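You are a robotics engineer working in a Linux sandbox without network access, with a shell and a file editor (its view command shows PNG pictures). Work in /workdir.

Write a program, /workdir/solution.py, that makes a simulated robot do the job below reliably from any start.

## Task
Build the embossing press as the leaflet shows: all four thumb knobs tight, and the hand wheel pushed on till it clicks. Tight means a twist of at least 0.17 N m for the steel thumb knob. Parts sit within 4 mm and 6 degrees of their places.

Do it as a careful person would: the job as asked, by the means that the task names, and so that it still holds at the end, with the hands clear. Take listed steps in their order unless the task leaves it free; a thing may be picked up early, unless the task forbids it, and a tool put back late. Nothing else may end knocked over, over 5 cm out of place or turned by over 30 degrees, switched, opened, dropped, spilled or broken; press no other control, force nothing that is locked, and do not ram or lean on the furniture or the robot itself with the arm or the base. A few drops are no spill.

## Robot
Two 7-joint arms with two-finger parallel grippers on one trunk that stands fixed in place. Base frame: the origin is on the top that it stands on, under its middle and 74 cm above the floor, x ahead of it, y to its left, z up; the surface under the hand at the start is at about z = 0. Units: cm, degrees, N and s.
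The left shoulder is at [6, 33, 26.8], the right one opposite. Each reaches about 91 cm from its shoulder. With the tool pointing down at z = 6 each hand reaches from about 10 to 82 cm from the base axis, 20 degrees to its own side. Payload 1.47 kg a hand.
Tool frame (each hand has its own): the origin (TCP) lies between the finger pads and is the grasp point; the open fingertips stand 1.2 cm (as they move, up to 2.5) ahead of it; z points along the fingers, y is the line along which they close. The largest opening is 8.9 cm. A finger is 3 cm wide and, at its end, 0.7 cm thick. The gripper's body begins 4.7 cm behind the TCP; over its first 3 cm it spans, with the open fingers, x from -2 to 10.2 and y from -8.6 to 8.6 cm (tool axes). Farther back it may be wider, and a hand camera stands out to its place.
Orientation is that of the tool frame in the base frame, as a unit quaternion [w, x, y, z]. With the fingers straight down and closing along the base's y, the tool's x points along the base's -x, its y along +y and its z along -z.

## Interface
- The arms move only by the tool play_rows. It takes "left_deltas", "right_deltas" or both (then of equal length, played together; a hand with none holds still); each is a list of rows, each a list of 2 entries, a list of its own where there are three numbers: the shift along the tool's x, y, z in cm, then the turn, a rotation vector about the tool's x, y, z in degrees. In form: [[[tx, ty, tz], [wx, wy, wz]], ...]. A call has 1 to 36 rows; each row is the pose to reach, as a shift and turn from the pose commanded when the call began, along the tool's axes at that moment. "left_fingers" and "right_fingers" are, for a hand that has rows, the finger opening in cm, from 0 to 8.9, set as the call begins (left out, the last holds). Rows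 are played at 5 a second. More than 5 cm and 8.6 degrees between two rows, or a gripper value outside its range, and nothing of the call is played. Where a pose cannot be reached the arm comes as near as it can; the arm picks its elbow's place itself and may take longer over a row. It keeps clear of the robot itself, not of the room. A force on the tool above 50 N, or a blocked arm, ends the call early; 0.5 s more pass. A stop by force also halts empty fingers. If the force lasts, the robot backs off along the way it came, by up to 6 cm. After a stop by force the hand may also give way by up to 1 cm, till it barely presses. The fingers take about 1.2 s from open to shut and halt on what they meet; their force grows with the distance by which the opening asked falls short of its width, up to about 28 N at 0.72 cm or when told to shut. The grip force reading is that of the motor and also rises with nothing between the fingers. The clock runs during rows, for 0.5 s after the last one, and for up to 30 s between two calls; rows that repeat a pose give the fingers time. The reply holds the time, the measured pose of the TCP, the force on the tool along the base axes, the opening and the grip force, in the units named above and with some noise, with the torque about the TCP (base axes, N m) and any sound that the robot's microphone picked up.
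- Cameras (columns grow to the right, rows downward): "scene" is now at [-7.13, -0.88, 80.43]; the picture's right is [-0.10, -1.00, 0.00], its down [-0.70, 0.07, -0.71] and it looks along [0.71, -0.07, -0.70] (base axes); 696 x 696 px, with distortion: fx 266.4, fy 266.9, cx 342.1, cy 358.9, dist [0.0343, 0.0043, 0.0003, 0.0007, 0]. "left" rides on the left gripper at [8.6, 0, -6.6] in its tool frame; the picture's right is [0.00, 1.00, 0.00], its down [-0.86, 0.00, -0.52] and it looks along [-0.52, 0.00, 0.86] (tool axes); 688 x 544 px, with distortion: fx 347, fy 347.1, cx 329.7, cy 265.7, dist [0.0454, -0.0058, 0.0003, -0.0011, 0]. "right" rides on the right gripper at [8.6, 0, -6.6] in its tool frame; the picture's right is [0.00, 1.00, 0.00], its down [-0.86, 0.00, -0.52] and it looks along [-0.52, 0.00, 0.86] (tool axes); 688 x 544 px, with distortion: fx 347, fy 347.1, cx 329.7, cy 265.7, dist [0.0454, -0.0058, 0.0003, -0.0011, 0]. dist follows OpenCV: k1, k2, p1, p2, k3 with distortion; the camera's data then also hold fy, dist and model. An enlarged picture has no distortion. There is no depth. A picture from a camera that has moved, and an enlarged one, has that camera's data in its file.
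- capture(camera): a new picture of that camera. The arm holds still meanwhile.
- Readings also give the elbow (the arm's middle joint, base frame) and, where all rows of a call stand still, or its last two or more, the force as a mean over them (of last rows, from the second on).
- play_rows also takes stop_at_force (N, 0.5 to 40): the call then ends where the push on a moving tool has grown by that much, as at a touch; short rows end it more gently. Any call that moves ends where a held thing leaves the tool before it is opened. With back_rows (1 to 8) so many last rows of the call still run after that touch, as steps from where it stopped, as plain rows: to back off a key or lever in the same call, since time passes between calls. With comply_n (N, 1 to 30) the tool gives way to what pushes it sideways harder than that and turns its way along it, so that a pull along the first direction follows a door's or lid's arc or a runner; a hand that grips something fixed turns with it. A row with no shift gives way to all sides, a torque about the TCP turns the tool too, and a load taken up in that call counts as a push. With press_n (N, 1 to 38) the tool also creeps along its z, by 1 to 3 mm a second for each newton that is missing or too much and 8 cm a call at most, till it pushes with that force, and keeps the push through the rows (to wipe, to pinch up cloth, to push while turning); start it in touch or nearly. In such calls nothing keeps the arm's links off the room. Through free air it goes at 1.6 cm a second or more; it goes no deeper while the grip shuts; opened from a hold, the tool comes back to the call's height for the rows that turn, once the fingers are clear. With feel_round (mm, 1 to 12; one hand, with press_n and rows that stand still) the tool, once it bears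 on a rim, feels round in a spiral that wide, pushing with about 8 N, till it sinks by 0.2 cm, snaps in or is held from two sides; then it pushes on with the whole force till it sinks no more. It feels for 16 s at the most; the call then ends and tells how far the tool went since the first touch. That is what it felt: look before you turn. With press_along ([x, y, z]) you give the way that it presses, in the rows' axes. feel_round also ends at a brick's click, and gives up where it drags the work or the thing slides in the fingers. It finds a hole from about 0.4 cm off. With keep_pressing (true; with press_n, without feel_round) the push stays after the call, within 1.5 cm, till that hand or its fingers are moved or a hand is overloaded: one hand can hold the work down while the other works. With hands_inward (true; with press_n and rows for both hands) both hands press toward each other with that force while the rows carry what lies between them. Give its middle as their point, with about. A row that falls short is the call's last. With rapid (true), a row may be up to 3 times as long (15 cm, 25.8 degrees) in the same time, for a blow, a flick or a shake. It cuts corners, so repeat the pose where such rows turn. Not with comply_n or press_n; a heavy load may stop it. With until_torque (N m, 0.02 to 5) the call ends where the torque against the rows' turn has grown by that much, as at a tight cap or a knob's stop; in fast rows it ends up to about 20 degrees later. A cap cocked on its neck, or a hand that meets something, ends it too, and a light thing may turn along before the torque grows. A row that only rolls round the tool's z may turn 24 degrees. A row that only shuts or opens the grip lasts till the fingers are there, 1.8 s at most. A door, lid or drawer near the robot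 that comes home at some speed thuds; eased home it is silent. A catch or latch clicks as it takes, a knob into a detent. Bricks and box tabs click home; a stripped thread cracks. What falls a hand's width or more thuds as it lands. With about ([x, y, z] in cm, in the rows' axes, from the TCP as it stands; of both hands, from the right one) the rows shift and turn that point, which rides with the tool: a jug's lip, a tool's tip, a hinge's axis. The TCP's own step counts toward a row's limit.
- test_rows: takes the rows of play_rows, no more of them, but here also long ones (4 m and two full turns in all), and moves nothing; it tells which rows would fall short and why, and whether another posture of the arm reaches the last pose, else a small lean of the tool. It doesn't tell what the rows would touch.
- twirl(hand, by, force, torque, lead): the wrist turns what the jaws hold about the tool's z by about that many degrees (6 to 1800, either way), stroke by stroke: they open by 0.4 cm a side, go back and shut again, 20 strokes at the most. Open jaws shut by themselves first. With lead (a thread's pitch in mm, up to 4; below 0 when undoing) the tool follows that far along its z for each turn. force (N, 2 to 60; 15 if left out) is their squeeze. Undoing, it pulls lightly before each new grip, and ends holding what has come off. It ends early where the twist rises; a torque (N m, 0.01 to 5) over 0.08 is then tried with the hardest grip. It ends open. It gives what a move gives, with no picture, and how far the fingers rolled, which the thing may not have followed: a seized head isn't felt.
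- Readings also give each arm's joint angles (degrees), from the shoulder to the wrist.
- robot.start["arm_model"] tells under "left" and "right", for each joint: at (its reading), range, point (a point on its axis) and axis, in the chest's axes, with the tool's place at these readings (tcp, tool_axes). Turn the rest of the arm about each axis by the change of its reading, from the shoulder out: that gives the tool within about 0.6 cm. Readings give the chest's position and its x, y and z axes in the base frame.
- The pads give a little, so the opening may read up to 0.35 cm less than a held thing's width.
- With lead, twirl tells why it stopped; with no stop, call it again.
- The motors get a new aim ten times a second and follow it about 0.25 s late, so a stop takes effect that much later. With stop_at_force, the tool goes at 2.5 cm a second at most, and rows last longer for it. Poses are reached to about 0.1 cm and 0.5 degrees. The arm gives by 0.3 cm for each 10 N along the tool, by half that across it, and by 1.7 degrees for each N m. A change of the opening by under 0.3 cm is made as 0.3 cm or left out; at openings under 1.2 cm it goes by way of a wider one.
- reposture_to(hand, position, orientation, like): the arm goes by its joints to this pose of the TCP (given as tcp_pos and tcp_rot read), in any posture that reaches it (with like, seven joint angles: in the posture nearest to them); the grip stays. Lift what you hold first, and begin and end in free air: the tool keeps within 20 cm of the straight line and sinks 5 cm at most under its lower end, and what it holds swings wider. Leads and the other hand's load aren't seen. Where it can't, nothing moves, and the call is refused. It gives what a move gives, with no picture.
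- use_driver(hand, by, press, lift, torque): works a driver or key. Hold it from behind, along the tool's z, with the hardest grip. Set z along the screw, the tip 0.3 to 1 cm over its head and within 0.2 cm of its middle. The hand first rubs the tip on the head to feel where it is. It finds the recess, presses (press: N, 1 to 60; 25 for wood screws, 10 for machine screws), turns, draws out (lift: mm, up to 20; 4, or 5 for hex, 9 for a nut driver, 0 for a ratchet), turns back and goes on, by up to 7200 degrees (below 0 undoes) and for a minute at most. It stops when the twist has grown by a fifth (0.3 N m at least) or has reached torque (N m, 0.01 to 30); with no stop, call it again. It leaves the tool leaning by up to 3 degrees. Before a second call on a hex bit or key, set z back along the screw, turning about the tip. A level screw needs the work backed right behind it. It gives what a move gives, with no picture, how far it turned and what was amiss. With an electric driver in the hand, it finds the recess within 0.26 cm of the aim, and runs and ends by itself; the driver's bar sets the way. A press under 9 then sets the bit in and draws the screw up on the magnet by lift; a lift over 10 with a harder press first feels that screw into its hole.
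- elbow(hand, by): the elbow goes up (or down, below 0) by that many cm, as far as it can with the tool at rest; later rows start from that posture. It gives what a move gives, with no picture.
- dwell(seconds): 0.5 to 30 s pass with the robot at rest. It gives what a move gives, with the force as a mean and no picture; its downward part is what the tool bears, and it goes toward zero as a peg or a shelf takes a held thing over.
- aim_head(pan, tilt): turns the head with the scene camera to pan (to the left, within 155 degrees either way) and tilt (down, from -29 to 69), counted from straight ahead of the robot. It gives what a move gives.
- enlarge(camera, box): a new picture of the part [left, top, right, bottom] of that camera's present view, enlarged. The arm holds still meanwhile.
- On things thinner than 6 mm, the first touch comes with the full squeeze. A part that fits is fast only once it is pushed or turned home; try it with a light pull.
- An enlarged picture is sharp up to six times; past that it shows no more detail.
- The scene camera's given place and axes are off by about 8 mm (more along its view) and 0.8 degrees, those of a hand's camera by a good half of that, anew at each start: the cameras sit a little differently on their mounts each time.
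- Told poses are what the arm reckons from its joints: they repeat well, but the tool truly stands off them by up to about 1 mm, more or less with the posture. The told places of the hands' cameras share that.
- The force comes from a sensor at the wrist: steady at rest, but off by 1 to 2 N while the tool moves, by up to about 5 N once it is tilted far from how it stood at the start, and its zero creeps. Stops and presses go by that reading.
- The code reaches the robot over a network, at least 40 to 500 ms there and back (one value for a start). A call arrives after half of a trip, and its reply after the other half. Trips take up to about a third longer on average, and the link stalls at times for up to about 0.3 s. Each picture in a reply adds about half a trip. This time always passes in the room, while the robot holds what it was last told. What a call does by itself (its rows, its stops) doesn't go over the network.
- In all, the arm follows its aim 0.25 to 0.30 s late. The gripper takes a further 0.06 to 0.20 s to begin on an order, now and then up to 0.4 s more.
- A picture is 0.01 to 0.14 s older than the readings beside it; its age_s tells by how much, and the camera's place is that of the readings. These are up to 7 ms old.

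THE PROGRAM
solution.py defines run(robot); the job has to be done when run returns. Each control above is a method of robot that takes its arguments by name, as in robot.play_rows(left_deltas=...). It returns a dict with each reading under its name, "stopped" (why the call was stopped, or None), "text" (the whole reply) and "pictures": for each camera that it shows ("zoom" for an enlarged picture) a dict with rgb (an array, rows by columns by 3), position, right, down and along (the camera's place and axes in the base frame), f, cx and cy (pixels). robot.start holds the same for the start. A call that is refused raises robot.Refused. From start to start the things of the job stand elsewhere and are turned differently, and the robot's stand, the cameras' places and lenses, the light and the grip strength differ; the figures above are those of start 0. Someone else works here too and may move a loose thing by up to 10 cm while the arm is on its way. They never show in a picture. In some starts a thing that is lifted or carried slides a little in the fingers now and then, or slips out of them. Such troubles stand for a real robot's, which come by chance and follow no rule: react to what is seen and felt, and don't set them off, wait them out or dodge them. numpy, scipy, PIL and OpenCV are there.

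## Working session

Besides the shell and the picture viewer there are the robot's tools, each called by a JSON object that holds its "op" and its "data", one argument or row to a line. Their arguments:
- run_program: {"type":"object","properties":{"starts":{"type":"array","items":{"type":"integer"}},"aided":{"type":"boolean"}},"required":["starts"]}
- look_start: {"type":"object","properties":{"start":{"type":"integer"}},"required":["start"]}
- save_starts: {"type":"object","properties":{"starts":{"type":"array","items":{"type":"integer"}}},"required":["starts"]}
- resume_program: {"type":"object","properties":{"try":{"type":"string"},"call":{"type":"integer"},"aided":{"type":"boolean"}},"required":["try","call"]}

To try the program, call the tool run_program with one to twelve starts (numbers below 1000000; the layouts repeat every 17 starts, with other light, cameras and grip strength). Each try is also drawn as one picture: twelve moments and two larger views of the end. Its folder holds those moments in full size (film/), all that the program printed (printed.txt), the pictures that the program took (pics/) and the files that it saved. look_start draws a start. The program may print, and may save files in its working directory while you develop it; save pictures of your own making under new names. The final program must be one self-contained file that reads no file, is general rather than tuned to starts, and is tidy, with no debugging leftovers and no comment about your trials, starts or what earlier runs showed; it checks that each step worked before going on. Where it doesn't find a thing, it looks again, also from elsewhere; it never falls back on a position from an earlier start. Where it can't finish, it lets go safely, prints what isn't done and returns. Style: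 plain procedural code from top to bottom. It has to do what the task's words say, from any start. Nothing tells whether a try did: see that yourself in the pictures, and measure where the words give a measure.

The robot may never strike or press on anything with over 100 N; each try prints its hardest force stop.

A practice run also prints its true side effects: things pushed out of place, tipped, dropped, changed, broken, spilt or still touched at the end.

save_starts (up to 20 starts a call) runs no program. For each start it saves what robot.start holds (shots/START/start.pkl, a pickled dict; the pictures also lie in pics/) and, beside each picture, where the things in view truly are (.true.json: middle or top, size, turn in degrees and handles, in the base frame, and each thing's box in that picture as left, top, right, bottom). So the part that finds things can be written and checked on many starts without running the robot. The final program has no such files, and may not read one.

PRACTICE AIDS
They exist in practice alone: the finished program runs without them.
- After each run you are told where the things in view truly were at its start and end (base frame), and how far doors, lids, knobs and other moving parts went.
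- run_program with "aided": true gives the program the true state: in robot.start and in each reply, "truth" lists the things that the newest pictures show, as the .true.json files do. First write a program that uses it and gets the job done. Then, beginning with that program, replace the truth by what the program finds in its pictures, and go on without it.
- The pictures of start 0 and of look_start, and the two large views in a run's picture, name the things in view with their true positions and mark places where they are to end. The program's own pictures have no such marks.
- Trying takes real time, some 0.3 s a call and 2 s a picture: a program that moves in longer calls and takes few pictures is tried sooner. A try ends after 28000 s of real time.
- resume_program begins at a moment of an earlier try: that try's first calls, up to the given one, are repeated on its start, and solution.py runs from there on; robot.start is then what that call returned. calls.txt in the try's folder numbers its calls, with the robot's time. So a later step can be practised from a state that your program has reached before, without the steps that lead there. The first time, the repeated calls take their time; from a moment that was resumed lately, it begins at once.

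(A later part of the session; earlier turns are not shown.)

```bash
cd /workdir/dev; cat p3_motion.py p4_scene.py
```

```text
# ---------------------------------------------------------------- moving

HOME = upright(180)
SCAN = turn(Y, -10) @ HOME
HIGH = 22


def act(name, **arguments):
    reply = getattr(W['robot'], name)(**arguments)
    if 'left_tcp_pos' in reply:
        W['reading'] = reply
    return reply


def reading(hand, name):
    return np.array(W['reading'][f'{hand}_{name}'], float)


def tool(hand):
    return frame(reading(hand, 'tcp_pos'), Rotation.from_quat(np.roll(reading(hand, 'tcp_rot'), -1)).as_matrix())


def opening(hand):
    return float(reading(hand, 'gripper_width'))


def gap(a, b):
    """How far apart two poses are, in cm and in degrees."""
    return norm(a[:3, 3] - b[:3, 3]), norm(turn_of(inv(a) @ b))


def near(a, b, cm, degrees):
    return bool((np.array(gap(a, b)) < (cm, degrees)).all())


def line(a, b, step=3.5, twist=6.):
    """Poses on the straight way from a to b; the wrist turns by way of its middle position."""
    start, end = (turn_of(T[:3, :3] @ HOME.T) for T in (a, b))
    n = int(max(gap(a, b)[0] / step, norm(end - start) / twist)) + 1
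    return [frame(a[:3, 3] + t * (b[:3, 3] - a[:3, 3]), turn(start + t * (end - start), 1) @ HOME)
            for t in np.arange(1, n + 1) / n]


def settle(hand, aim):
    """Keeps track of the pose that the arm was last told: the measured one wanders about it."""
    error = inv(aim) @ tool(hand)
    error = np.append(error[:3, 3], turn_of(error))
    W['aim'][hand] = aim @ nudge(error * np.where(abs(error) > [.25] * 3 + [1] * 3, 1, .2))


def play(hand, poses, fingers=None, **options):
    """Plays the poses, and tells why they were stopped, if they were."""
    if fingers is not None:
        options[hand + '_fingers'] = float(np.clip(fingers, 0, 8.9))
    while poses:
        rows = [inv(W['aim'][hand]) @ T for T in poses[:36]]
        rows = rows[:next((i for i, T in enumerate(rows) if i and norm(turn_of(T)) > 170), 36)]
        options[hand + '_deltas'] = [[T[:3, 3].tolist(), turn_of(T).tolist()] for T in rows]
        stopped = act('play_rows', **options)['stopped']
        last, poses = poses[len(rows) - 1], poses[len(rows):]
        settle(hand, last)
        if stopped or (poses and not near(tool(hand), last, 1, 2)):
            return stopped or 'fell short'
    return None


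def move(hand, *goals, fingers=None, step=3.5, **options):
    """Goes through the goals in straight lines; tells whether the last was reached."""
    poses = [W['aim'][hand]]
    for goal in goals:
        poses += line(poses[-1], goal, step)
    stopped = play(hand, poses[1:] + poses[-1:], fingers, **options)
    return not stopped and near(tool(hand), goals[-1], .6, 2)


def yaw_of(T):
    return np.degrees(np.arctan2(-T[1, 0], -T[0, 0])) % 360


def bearing(hand, T):
    """By how much the arm points inward to reach the pose."""
    x, y, _ = T[:3, 3] - 24 * T[:3, 2] - W['shoulder'][hand]
    return np.degrees(np.arctan2(-y * HANDS[hand], x))


def arm_pose(hand, joints):
    """The tool's pose at these joint angles."""
    model, T = W['arms'][hand], W['chest']
    for point, axis, change in zip(np.array(model['point']), np.array(model['axis']), joints - model['at']):
        T = T @ frame(point, turn(axis / norm(axis), change)) @ frame(-point)
    return T @ frame(model['tcp'], np.transpose(model['tool_axes']))


def posture(hand, goal):
    """The joint angles that reach the goal with the elbow over the arm, and the upper arm never turned outward."""
    def miss(joints, T):
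        error = inv(T) @ arm_pose(hand, joints)
        return np.r_[error[:3, 3], turn_of(error) / 2, min(joints[0] - 8, -joints[2])]

    joints = np.array([0, 0, 0, 120, 0, 60, 0.])
    for T in line(arm_pose(hand, joints), goal, 25, 35):
        joints = least_squares(miss, joints, args=(T,), method='lm', max_nfev=40).x
    return joints


def swing(hand, goal):
    """Takes the hand to a high pose by its joints, so that the elbow is over the arm and off the wall."""
    if tool(hand)[2, 3] < HIGH - 2:
        rise(hand, HIGH - tool(hand)[2, 3])
    try:
        act('reposture_to', hand=hand, position=goal[:3, 3].tolist(), like=posture(hand, goal).clip(-174, 174).tolist(),
            orientation=np.roll(Rotation.from_matrix(goal[:3, :3]).as_quat(), 1).tolist())
    except W['robot'].Refused:
        return False
    settle(hand, goal)
    return near(tool(hand), goal, 1, 3)


def mind_elbow(hand):
    """Lifts the elbow back over the arm where it has drifted outward."""
    outward = turn(Z, -HANDS[hand] * bearing(hand, tool(hand))) @ Y * HANDS[hand]
    if (reading(hand, 'elbow') - W['shoulder'][hand]) @ outward > 5:
        act('elbow', hand=hand, by=8)


def travel(hand, goal, height):
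    """Goes up, across with the TCP at least at that height, and down to the goal."""
    here = W['aim'][hand]
    if norm((goal - here)[:2, 3]) > 1.5 or gap(here, goal)[1] > 15:
        start, end = (raised(T, max(0, height - T[2, 3])) for T in (here, goal))
        ways = line(start, end, 14, 90)
        for way in [[start] + ways[:1]] + [[T] for T in ways[1:]]:
            arrived = move(hand, *way)
            mind_elbow(hand)
            if not arrived:
                return False
    return move(hand, goal)


def reach(hand, goal, fingers):
    """Brings the empty hand to the goal from above."""
    if not near(tool(hand), goal, 4, 20):
        take_turn(hand)
        if not swing(hand, raised(goal, max(0, HIGH - goal[2, 3]))):
            return False
    return move(hand, goal, fingers=fingers)


def set_fingers(hand, width):
    rows = 3 + int(abs(width - opening(hand)) * .8)
    act('play_rows', **{hand + '_deltas': [[[0, 0, 0], [0, 0, 0]]] * rows, hand + '_fingers': float(np.clip(width, 0, 8.9))})
    return opening(hand)


def feel(hand, goal, force, slow=()):
    """Goes straight to the goal or till a touch, slowly within the given spans of distance from the goal."""
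    poses = []
    for T in line(W['aim'][hand], goal, .04, .2)[::-1]:
        fine = any(least <= gap(T, goal)[0] <= most for least, most in slow)
        if not poses or not near(T, poses[0], .13 if fine else .44, 2):
            poses.insert(0, T)
    return play(hand, poses + [goal], stop_at_force=force)


def press(hand, force, rows=3, **options):
    """Pushes along the tool's axis from where it stands."""
    reply = act('play_rows', press_n=force, **{hand + '_deltas': [[[0, 0, 0], [0, 0, 0]]] * rows}, **options)
    settle(hand, W['aim'][hand])
    return reply


def rise(hand, height, **options):
    return move(hand, raised(W['aim'][hand], height), **options)


def park(hand):
    """Takes the hand out of the other one's way."""
    goal = frame((51, W['middle'] + 33 * HANDS[hand], 32), SCAN)
    if gap(tool(hand), goal)[0] > 2:
        swing(hand, goal)


def take_turn(hand):
    park('left' if hand == 'right' else 'right')


def look(hand):
    return make_view(act('capture', camera=hand)['pictures'][hand], hand, tool(hand), opening(hand))


# ---------------------------------------------------------------- the scene

def seat_pose(hand, kind, seat):
    return W['base'][hand] @ frame(seat, turn(X, -90 * (kind == 'hand wheel')))


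def pose_of(hand, part):
    return part['pose'] if part['seat'] is None else W['base'][hand] @ part['pose']


def solids_of(hand, parts):
    return [solid for part in parts for solid in moved(pose_of(hand, part), KIT[part['kind']]['solids'])]


def obstacles(hand, but=None):
    """The solids of the base and of all the parts but one."""
    return moved(W['base'][hand], KIT['base']['solids']) + solids_of(hand, [p for p in W['parts'] if p is not but])


def find_base():
    """Unfolds both arms and looks for the press's base."""
    for y in (26, 14, 36):
        found = []
        for hand, side in HANDS.items():
            swing(hand, frame((51, y * side, 34), SCAN))
            set_fingers(hand, 8.9)
            found += search(look(hand), 'base')[:1]
        merit, T = max(found, key=lambda t: t[0], default=(0, None))
        if merit > .3:
            T = frame((*T[:2, 3], MAT_Z + PLATE), turn(Z, turn_of(T)[2]))
            W.update(base={hand: T for hand in HANDS}, middle=T[1, 3])
            return
    raise Trouble('the base of the press was not found')


def calibrate(hand):
    """Measures the base from all round, and with it how the camera truly sits on the hand."""
    take_turn(hand)
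    base, views = W['base'][hand], []
    for yaw, lean, height in ((180, -20 * HANDS[hand] * X, 20), (90, 0 * X, 18), (180, 16 * Y, 18), (270, 0 * X, 18),
                              (180, -18 * Y, 20), (180, 10 * HANDS[hand] * X, 26)):
        if swing(hand, frame(base[:3, 3] + height * turn(lean, 1)[:, 2], turn(lean, 1) @ upright(yaw))):
            views.append(look(hand))
    leeway = [.5, .5, .5, .6, .6, .6, .3] + [2, 2, .01, .001, .001, 5] + [.04] * 3 * len(views)
    x = np.zeros(len(leeway))

    def guess(x):
        return [corrected(dict(view, told=frame(slip) @ view['told']), x[:7])
                for view, slip in zip(views, x[13:].reshape(-1, 3))], base @ nudge(x[7:13])

    def misfits(x):
        cameras, T = guess(x)
        return np.concatenate([misfit(camera, T, match) for camera, match in zip(cameras, matches)])

    for reach in (1, .7, .5, .35, .25, .17, .12, .1, .08):
        cameras, T = guess(x)
        matches = [match_edges(camera, KIT['base'], T, reach) for camera in cameras]
        x = adjust(x, leeway, misfits, reach)
    if (abs(misfits(x)) < .06).sum() < .4 * sum(match['count'] for match in matches):
        raise Trouble('the base of the press could not be measured')
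    W['mount'][hand], W['base'][hand] = x[:7], guess(x)[1]


def overlap(kind, T, solids):
    return (distance(apply(T, KIT[kind]['skin']), solids) < .15).mean() > .3


def take_stock(views):
    """Notes the loose parts that the views show."""
    mounted = [part for part in W['parts'] if part['seat'] is not None]
    missing = {kind: len(seats) - sum(part['kind'] == kind for part in mounted) for kind, seats in SEATS.items()}
    W['parts'] = mounted
    press = obstacles('left')
    found = [(merit, kind, T) for view in views for kind in SEATS if missing[kind]
             for merit, T in search(view, kind, press)]
    for merit, kind, T in sorted(found, key=lambda t: -t[0]):
        if merit > .2 and missing[kind] and not overlap(kind, T, obstacles('left')):
            W['parts'].append(dict(kind=kind, pose=T, seat=None))
            missing[kind] -= 1
    return not any(missing.values())


def survey():
    """Looks over the mat, from more and more places till every part is found."""
    views = []
    for places in ([('left', 51, 22), ('right', 51, 22)], [('left', 46, 4)], [('left', 45, 31), ('right', 45, 31)],
                   [('right', 55, 10), ('left', 55, 14)]):
        for hand, x, y in places:
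            reach(hand, frame((x, W['middle'] + y * HANDS[hand], 32), SCAN), 8.9)
            views.append(look(hand))
        if take_stock(views):
            return
```

```bash
cd /workdir/dev; cat p5_steps.py; cat dbg.py lib.py lg.sh ov.py
```

```text
# ---------------------------------------------------------------- picking and placing

# How a part is held, in its own frame: where the fingertips' middle is, the tool's yaw, the part's width there,
# how much wider the fingers are to go round it and to let it go, and how far over its seat they may let it go.
GRIPS = {
    'lower block': [((0, 0, 1.7), 0, 2.2, 2., 1., .75)],
    'steel roller': [((0, -1, -.9), 90, 2.8, 1.8, 1., 0)],
    'feed table': [((0, 0, 2.7), 90, 5.6, 2., .5, .6)],
    'tall block': [((0, 0, 1.9), 0, 2.2, 2., 1., 0)],
    'rubber roller': [((0, -2, -.9), 90, 2.8, 1.8, 1., 0)],
    'pressure block': [((0, 0, .3), 90, 7.2, 1.6, 1., 0)],
    'bridge': [((0, 0, 1.4), 90, 2., 2.4, 1.5, 0)],
    'thumb knob': [((0, 0, .55), yaw, 2.42, 1.6, .8, 0) for yaw in range(15, 180, 30)],
    'gear guard': [((0, -.5, 6), 90, 5.2, 2., .6, 0)],
    'hand wheel': [((0, 0, .9), yaw, 5.56, 2., 1.5, 0) for yaw in range(15, 180, 30)],
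}

# How far over its seat a part first meets what guides it.
ENTRY = {'lower block': 9.5, 'steel roller': 2.1, 'feed table': 1.6, 'tall block': 6.9, 'rubber roller': 2.1,
         'pressure block': 3.5, 'bridge': 2.3, 'thumb knob': 1.5, 'gear guard': 1.6, 'hand wheel': 1.1}


def clearance(T, width, solids, ways=(0, 1.5, 3, 5)):
    """The least room round the hand as it comes along its own axis to the pose."""
    points = skin(gripper(width), .5)
    near = [s for s in solids if norm((s[1] - T)[:2, 3]) < 13 + norm(s[2])]
    return min(distance(apply(T @ frame(-way * Z), points), near).min() for way in ways)


def choose_grip(hand, part, seat):
    """The grip with the most room for the fingers and the easiest turn of the wrist."""
    options, solids = [], obstacles(hand, part)
    for tips, yaw, width, wider, looser, drop in GRIPS[part['kind']]:
        for flip in (0, 180):
            T = pose_of(hand, part) @ frame(tips + fingertip(width) * Z, upright(yaw + flip))
            if abs(yaw_of(T) - 180) < 118:
                for extra in (wider, wider / 2):
                    room = clearance(T, width + extra, solids)
                    merit = min(room, .8) + .3 * extra / wider - abs(yaw_of(T) - 180) / 400
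                    merit -= .02 * np.sign(seat[1] or 1) * T[1, 0] + (flip > 0 and part['kind'] == 'gear guard')
                    options.append((merit, dict(pose=T, width=width, open=width + extra, loose=width + looser,
                                                drop=drop, room=room)))
    return max(options, key=lambda t: t[0])[1]


def carry_height(hand, part=None):
    """The TCP's height at which the hand, and the part in it, clear the posts."""
    below = 2.5
    if part is not None:
        below = max(below, norm(apply(part['held'], KIT[part['kind']]['skin']) * Z, axis=1).max())
    return W['base'][hand][2, 3] + POST_TOP + 2.5 + below


def see_in_hand(hand, part, view):
    """Measures how the part lies in the fingers; tells whether it is there."""
    T, cover = view['tool'], obstacles(hand, part)
    pose, share = fit([view], part['kind'], T @ part['held'], (.03, .03, .005, .05, .05, .3), .17, cover, T[:3, :3])
    slides = [(0, 0, 0)] + [(x, z, 0) for x, z in ((.6, 0), (-.6, 0), (0, .6), (0, 1.2))]
    for x, z, tilt in slides + [(0, 0, tilt) for tilt in (-12, 12, -25, 25)]:
        start = T @ frame((x, 0, z), turn(Y, tilt)) @ part['held']
        other, better = fit([view], part['kind'], start, (.5, .05, .5, 1, 10, 1), .35, cover, T[:3, :3])
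        if better > share + .08:
            pose, share = other, better
        if share > .7:
            break
    if share > .45:
        part['held'] = inv(T) @ pose
    return share > .45


def pick(kind, seat):
    """Takes up the loose part of this kind that lies nearest to the seat."""
    target = seat_pose('left', kind, seat)[:3, 3]
    for attempt in range(5):
        loose = [part for part in W['parts'] if part['kind'] == kind and part['seat'] is None]
        if attempt or not loose:
            survey()
            loose = [part for part in W['parts'] if part['kind'] == kind and part['seat'] is None]
        if not loose:
            continue
        part = min(loose, key=lambda p: norm(p['pose'][:3, 3] - target))
        hand = 'left' if part['pose'][1, 3] > W['middle'] else 'right'
        grip = choose_grip(hand, part, seat)
        reach(hand, raised(grip['pose'], 6.5), grip['open'])
        part['pose'], share = fit([look(hand)], kind, part['pose'], ON_MAT, .5, obstacles(hand, part))
        if share < .55:
            continue
        part['grip'] = grip = choose_grip(hand, part, seat)
        reach(hand, raised(grip['pose'], 4.5), grip['open'])
        if not feel(hand, grip['pose'], 5):
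            T, share = fit([look(hand)], kind, part['pose'], ON_MAT, .35, obstacles(hand, part))
            if share > .5 and near(T, part['pose'], .3, 5):
                set_fingers(hand, grip['width'] - .9)
                if holding(hand, part):
                    part['held'] = inv(grip['pose']) @ part['pose']
                    rise(hand, 3, step=1)
                    return hand, part
                set_fingers(hand, grip['open'])
        rise(hand, 8)
    raise Trouble(f'no {kind} could be taken up')


def holding(hand, part):
    return abs(opening(hand) - part['grip']['width'] + .15) < .45


def held_goal(hand, part, seat, height, like=None):
    """The tool's pose that holds the part at that height over its seat, turned as nearly as may be like given axes."""
    kind, like = part['kind'], W['aim'][hand][:3, :3] if like is None else like
    S = seat_pose(hand, kind, seat) @ frame(height * Z)
    if kind == 'gear guard' and height > ENTRY[kind] + .45:
        S = S @ frame(-.4 * Y)
    spin = Y if 'roller' in kind else Z
    repeat = 1 if 'roller' in kind or KIT[kind]['repeat'] == 30 else KIT[kind]['repeat']
    return max((S @ frame(axes=turn(spin, a)) @ inv(part['held']) for a in range(0, 360, repeat)),
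               key=lambda T: np.trace(T[:3, :3].T @ like))


def line_up(hand, part, seat, heights):
    """Brings the held part nearer to its seat, measuring it and the base at each height; tells whether it is held."""
    for height in heights:
        move(hand, held_goal(hand, part, seat, height))
        view = look(hand)
        if not holding(hand, part) or not see_in_hand(hand, part, view):
            return False
        cover = moved(view['tool'] @ part['held'], KIT[part['kind']]['solids'])
        cover += solids_of(hand, [p for p in W['parts'] if p is not part])
        W['base'][hand] = fit([view], 'base', W['base'][hand], (.03, .03, .003, .001, .001, .02), .17, cover)[0]
    return True


def height_over(hand, part, seat):
    return (inv(seat_pose(hand, part['kind'], seat)) @ tool(hand) @ part['held'])[2, 3]


def let_go(hand, part, seat):
    """Opens the fingers, draws back and checks that the part sits on its seat."""
    axes = (inv(W['base'][hand]) @ held_goal(hand, part, seat, 0) @ part['held'])[:3, :3]
    part.update(seat=seat, pose=frame(seat, axes))
    set_fingers(hand, part['grip']['loose'])
    move(hand, W['aim'][hand] @ frame(-7 * Z), step=1.5)
    T, share = fit([look(hand)], part['kind'], pose_of(hand, part), (.3, .3, .5, 3, 3, 30), .35, obstacles(hand, part))
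    return share > .3 and gap(T, pose_of(hand, part))[0] < .35


def lower(hand, part, seat, depth, touch=6):
    """Lowers the part onto what guides it and on to that height over its seat, feeling round where it catches."""
    entry = ENTRY[part['kind']]
    move(hand, held_goal(hand, part, seat, entry + .4))
    end = depth or -.3
    feel(hand, held_goal(hand, part, seat, end), touch, [(0, .8), (entry - end - .4, 99)])
    for _ in range(3):
        if height_over(hand, part, seat) < depth + .25:
            return True
        press(hand, 6, feel_round=2)
    return height_over(hand, part, seat) < depth + .25


def slide_on(hand, part, seat):
    """Sets the part over its posts or pins, or into its notches."""
    entry = ENTRY[part['kind']]
    travel(hand, held_goal(hand, part, seat, entry + 2.5), carry_height(hand, part))
    for heights in ((entry + 2.5, entry + .5), (entry + .5,), (entry + .5,)):
        if not line_up(hand, part, seat, heights):
            return False
        if lower(hand, part, seat, part['grip']['drop']):
            return let_go(hand, part, seat)
        rise(hand, entry + .5 - height_over(hand, part, seat), step=1)
    return False


def screw_on(hand, part, seat):
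    """Starts the knob on its post in one long turn, tries it with a light pull, and twirls it tight."""
    like = upright(min(330, 330 - HANDS[hand] * bearing(hand, seat_pose(hand, 'thumb knob', seat) @ frame(axes=HOME))))
    travel(hand, held_goal(hand, part, seat, 4, like), carry_height(hand, part))
    if not line_up(hand, part, seat, (4, 2)) or not lower(hand, part, seat, .9, 4):
        return False
    roll = [[[0, 0, 0], [0, 0, a]] for a in np.linspace(0, 168 + HANDS[hand] * reading(hand, 'joint angles')[6], 25)[1:]]
    act('play_rows', press_n=4, comply_n=2, about=part['held'][:3, 3].tolist(), **{hand + '_deltas': roll})
    W['aim'][hand] = tool(hand)
    if not feel(hand, raised(tool(hand), .5), 4, [(0, 9)]):
        return False
    for _ in range(5):
        reply = act('twirl', hand=hand, by=1440, force=15, torque=.25, lead=1.25)
        W['aim'][hand] = tool(hand)
        if 'torque asked' in reply['text']:
            return let_go(hand, part, seat)
    return False


def push_on(hand, part, seat):
    """Pushes the hand wheel onto the end of the rubber roller till it clicks."""
    goal = held_goal(hand, part, seat, 4.5, turn(X, -90) @ upright(90) @ turn(Z, -20))
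    swing(hand, raised(goal, 10))
    if not line_up(hand, part, seat, (4.5, 1.8)):
        return False
    feel(hand, held_goal(hand, part, seat, 0), 6, [(0, 9)])
    heard = press(hand, 16, comply_n=4)['text']
    if height_over(hand, part, seat) > .8:
        heard += press(hand, 16, feel_round=3)['text']
    if 'snap' not in heard:
        heard += press(hand, 38, comply_n=4)['text']
    return 'snap' in heard and let_go(hand, part, seat)


def put_back(hand, part):
    """Clears the hand after a step that failed; what it still holds goes back to where it lay."""
    if part['seat'] is None and holding(hand, part):
        move(hand, W['aim'][hand] @ frame(-ENTRY[part['kind']] * Z), step=1)
        goal = part['pose'] @ inv(part['held'])
        travel(hand, raised(goal, 2), carry_height(hand, part))
        feel(hand, raised(goal, -.3), 4, [(0, .8)])
        set_fingers(hand, part['grip']['open'])
    rise(hand, 6)
    W['parts'] = [p for p in W['parts'] if p is not part]
    survey()


def run(robot):
    W.update(robot=robot, reading=robot.start, mount={hand: np.zeros(7) for hand in HANDS}, mat={}, parts=[], aim={})
    W.update(arms=robot.start['arm_model'], chest=frame(robot.start['chest position'], np.transpose(robot.start['chest axes'])))
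    W['shoulder'] = {hand: apply(W['chest'], W['arms'][hand]['point'][0]) for hand in HANDS}
    W['aim'] = {hand: tool(hand) for hand in HANDS}
    find_base()
    for hand in HANDS:
        calibrate(hand)
    survey()
    build()


def build():
    for kind, seats in SEATS.items():
        for seat in seats:
            if any(p['kind'] == kind and p['seat'] == seat for p in W['parts']):
                continue
            for _ in range(3):
                hand, part = pick(kind, seat)
                if {'thumb knob': screw_on, 'hand wheel': push_on}.get(kind, slide_on)(hand, part, seat):
                    break
                put_back(hand, part)
            else:
                raise Trouble(f'the {kind} did not go on')
    for hand in HANDS:
        park(hand)


# ================================================================ development only
import pickle as _pk, time as _tm, base64 as _b64, traceback as _tb, zlib as _zl
np.set_printoptions(precision=2, suppress=True, linewidth=220)
_D = dict(n=0, log=[], fits=[], views={}, depth=0, states=[], truth=None, quiet=0)


def _log(*a):
    _D['log'].append('  ' * _D['depth'] + ' '.join(str(x) for x in a))


def _pose(T):
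    return f'{T[:3, 3]} r{turn_of(T)}'


def _wrap(name, show=None, after=None):
    inner = globals()[name]

    def outer(*a, **k):
        _log(f'> {name}', show(*a, **k) if show else '')
        _D['depth'] += 1
        try:
            out = inner(*a, **k)
        finally:
            _D['depth'] -= 1
        if after:
            _log(f'< {name}', after(out, *a, **k))
        return out
    globals()[name] = outer


_act = act


def act(name, **k):
    try:
        r = _act(name, **k)
    except Exception as e:
        _log('REFUSED', name, e)
        raise
    _D['n'] += 1
    if r.get('truth') is not None:
        _D['truth'] = r['truth']
    h = k.get('hand') or k.get('camera') or ('left' if 'left_deltas' in k else 'right')
    opts = {a: (len(b) if a.endswith('deltas') else np.round(b, 2).tolist() if isinstance(b, (float, list)) else b) for a, b in k.items() if a not in ('hand',)}
    opts = ' '.join(f'{a.split("_")[-1]}={b}' for a, b in opts.items())
    if 'left_tcp_pos' in r:
        T = tool(h)
        extra = [l for l in r['text'].split('\n') if not l.startswith(('left', 'right', 't:', 'chest', 'head'))]
        if name == 'play_rows' and h + '_deltas' in k and h in W['aim']:
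            e = k[h + '_deltas'][-1]; E = W['aim'][h] @ nudge(np.r_[e[0], e[1]])
            extra.insert(0, f'e{T[:3,3] - E[:3,3]}')
        _log(f"#{_D['n']} t{r['t']:.0f} {h[0]} {name.replace('play_rows', '')} {opts} -> {T[:3,3]} rel{turn_of(T[:3,:3] @ HOME.T).round(1)} F{reading(h,'wrist_force')} M{reading(h,'ft_torque')} w{opening(h)} g{r[h+'_grip_force']} j{reading(h,'joint angles').round().astype(int)} el{reading(h,'elbow').round()}", ' | '.join(extra).replace('the force on the tool changed by as much as was asked; the commanded pose now lies on the row\'s line, as far along as the tool got', 'FORCE')[:700])
    else:
        _log(f"#{_D['n']} {h[0]} {name}")
    return r


_make_view = make_view


def make_view(picture, hand, tool, width):
    v = _make_view(picture, hand, tool, width)
    v['id'] = _D['n']
    _D['views'][v['id']] = dict(picture={a: b for a, b in picture.items() if a != 'rgb'}, hand=hand, tool=tool, width=width, mount=W['mount'][hand].copy(), truth=_D['truth'])
    return v


_NAMES = {'lower block': 'lower b', 'tall block': 'tall b', 'bridge': 'press bridge', 'thumb knob': 'steel thumb'}
_fit, _search = fit, search


def _truth(kind, T):
    if not _D['truth'] or kind not in KIT:
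        return ''
    s = KIT[kind]['skin']
    c = apply(T, (s.min(0) + s.max(0)) / 2)
    o = [t for t in _D['truth'] if t['name'].startswith(_NAMES.get(kind, kind))]
    if not o:
        return ''
    t = min(o, key=lambda t: norm(t['centre'] - c))
    return f"err{c - t['centre']} true yaw {t['yaw']} tilt {t['tilt']}"


def fit(views, kind, T, *a, **k):
    out = _fit(views, kind, T, *a, **k)
    if not _D['quiet']:
        _D['fits'].append(([v['id'] for v in views], kind, out[0], out[1]))
        _log(f"fit {[v['id'] for v in views]} {kind} share {out[1]:.2f} {_pose(out[0])} moved {out[0][:3,3] - T[:3,3]} {turn_of(out[0] @ inv(T))}", _truth(kind, out[0]))
    return out


def search(view, kind, *a, **k):
    _D['quiet'] += 1
    out = _search(view, kind, *a, **k)
    _D['quiet'] -= 1
    u = []
    for m, T in out:
        if m > .12 and all(norm(T[:3, 3] - U[:3, 3]) > 1.5 for _, U in u):
            u.append((m, T))
    if u:
        _log('search', view['id'], kind, ' | '.join(f'{m:.2f} {T[:3,3].round(1)} {turn_of(T).round()}' for m, T in u))
    return out


def _state():
    _D['states'].append((_D['n'], _pk.dumps({a: b for a, b in W.items() if a not in ('robot', 'reading')})))
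    return f"STATE {_D['n']}"


_wrap('calibrate', lambda h: h, lambda o, h: f"{W['mount'][h]} base {_pose(W['base'][h])}")
_wrap('take_stock', None, lambda o, *a, **k: f"{o} " + '; '.join(f"{p['kind']} {p['pose'][:3,3].round(1)} {turn_of(p['pose']).round()}" for p in W['parts'] if p['seat'] is None))
_wrap('pick', lambda kind, *a, **k: f'{kind} {a} {_state()}', lambda o, *a, **k: f"{o[0]} room {o[1]['grip']['room']:.2f} held {_pose(o[1]['held'])}")
for _n in ('slide_on', 'let_go', 'screw_on', 'push_on', 'line_up'):
    if _n in globals():
        _wrap(_n, lambda h, p, *a, **k: p['kind'], lambda o, *a, **k: o)
_wrap('see_in_hand', None, lambda o, h, p, *a, **k: f"{o} held {_pose(p['held'])}")
_run = run
_RESUME = None


def run(robot):
    t = _tm.time()
    try:
        if _RESUME:
            W.update(_pk.loads(_zl.decompress(_b64.b64decode(_RESUME[1]))), robot=robot, reading=robot.start)
            _D['n'] = _RESUME[0]
            if 'left_tcp_pos' not in robot.start:
                act('dwell', seconds=.5)
            exec(_RESUME[2], globals())
        else:
            _run(robot)
    except BaseException:
        _log(_tb.format_exc())
        print(_tb.format_exc()[-600:])
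    finally:
        _state()
        open('log.txt', 'w').write('\n'.join(_D['log']) + '\n')
        _pk.dump({a: _D[a] for a in ('fits', 'views', 'states')}, open('dbg.pkl', 'wb'))
        print('calls', _D['n'], 'real', round(_tm.time() - t), 'cpu', round(_tm.process_time()))
"""offline helpers: all program parts, plus loading of logged views"""
import sys,glob,time,pickle
_a=sys.argv; sys.argv=['x']; __name__='lib'
exec(open('/workdir/dev/ov.py').read())
for _f in sorted(glob.glob('/workdir/dev/p[3-9]_*.py')): exec(open(_f).read())
sys.argv=_a
def truth(run,i,name): return [t for t in dbg(run)['views'][i]['truth'] if t['name'].startswith(name)]
#!/bin/bash
# lg.sh RUN : the log without the routine lines
grep -vE "capture$|> see_in|> line_up|< line_up True|< see_in_hand True|search " /workdir/runs/$1/log.txt | sed -E 's/ \|? ?hardest press[^|]*\| stops so far: [0-9]+//; s/ xxxx//; s/ g[0-9.]+ / /; s/\[ +/[/g; s/ +\]/]/g; s/ +/ /g; s/ true yaw.*//' | cut -c1-${2:-330}
"""ov.py RUN cols [crop] ids... : overlays of logged fits on the pictures of those calls"""
import sys,pickle,glob,os
from PIL import Image
_d='/workdir/dev/'
exec(open(_d+'p1_geometry.py').read()+open(_d+'p2_vision.py').read())
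np.set_printoptions(precision=2,suppress=True,linewidth=200)
def draw(view,items,up=1):
    im=cv2.resize(np.clip((view['image']/16)**2,0,255).astype(np.uint8),None,fx=up,fy=up,interpolation=cv2.INTER_CUBIC)
    for k,T in items:
        p,t=outline(KIT[k],apply(inv(T),view['camera'][:3,3])); p=apply(T,p); p=p[in_sight(view,p)] if len(p) else p
        for u in (project(view,p)[0]+.5)*up-.5: cv2.circle(im,(int(round(u[0]*16)),int(round(u[1]*16))),12,(255,255,0) if k!='base' else (255,80,80),-1,cv2.LINE_AA,4)
    return im
_C={}
def dbg(run):
    if run not in _C: _C[run]=pickle.load(open(f'/workdir/runs/{run}/dbg.pkl','rb'))
    return _C[run]
def load(run,i):
    D=dbg(run); v=D['views'][i]
    fs=sorted(glob.glob(f'/workdir/runs/{run}/pics/*_{v["hand"]}.png')+glob.glob(f'/workdir/runs/{run}/pics/*_zoom.png'))
    import json
    def same(f):
        j=json.load(open(f[:-4]+'.json')); return norm(np.array(j['position'])-v['picture']['position'])<.005 and abs(j['f']-v['picture']['f'])<.1 and abs(j.get('age_s',0)-v['picture'].get('age_s',0))<1e-4
    f=min([f for f in fs if same(f)],key=lambda f:abs(int(os.path.basename(f).split('_')[0])-i))
    W.setdefault('mount',{})[v['hand']]=v['mount']; W.setdefault('mat',{})
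    o=make_view(dict(v['picture'],rgb=np.array(Image.open(f).convert('RGB'))),v['hand'],v['tool'],v['width']); o['id']=i
    return o
def state(run,n):
    W.update(pickle.loads([s for s in dbg(run)['states'] if s[0]<=n][-1][1]))
def sheet(ims,cols,out='/workdir/v/a.png'):
    ims=list(ims)+[0*ims[0]]*(-len(ims)%cols)
    cv2.imwrite(out,np.vstack([np.hstack(ims[i:i+cols]) for i in range(0,len(ims),cols)])[...,::-1])
if __name__=='__main__':
    run,cols=sys.argv[1],int(sys.argv[2]); a=sys.argv[3:]; ims=[]
    crop='crop' in a; raw='raw' in a
    for i in [int(x) for x in a if x.isdigit()]:
        v=load(run,i); best={}
        for ids,k,T,s in dbg(run)['fits']:
            if i in ids and s>=best.get(k,(0,0))[1]: best[k]=(T,s)
        im=draw(v,[] if raw else [(k,T) for k,(T,s) in best.items()],2 if crop else 1)
        if crop: im=im[400:944,316:1004].copy()
        cv2.putText(im,f'{i} '+' '.join(f'{k} {s:.2f}' for k,(T,s) in best.items()),(5,20),0,.6,(255,255,255),2); ims.append(im)
    sheet(ims,cols)
```

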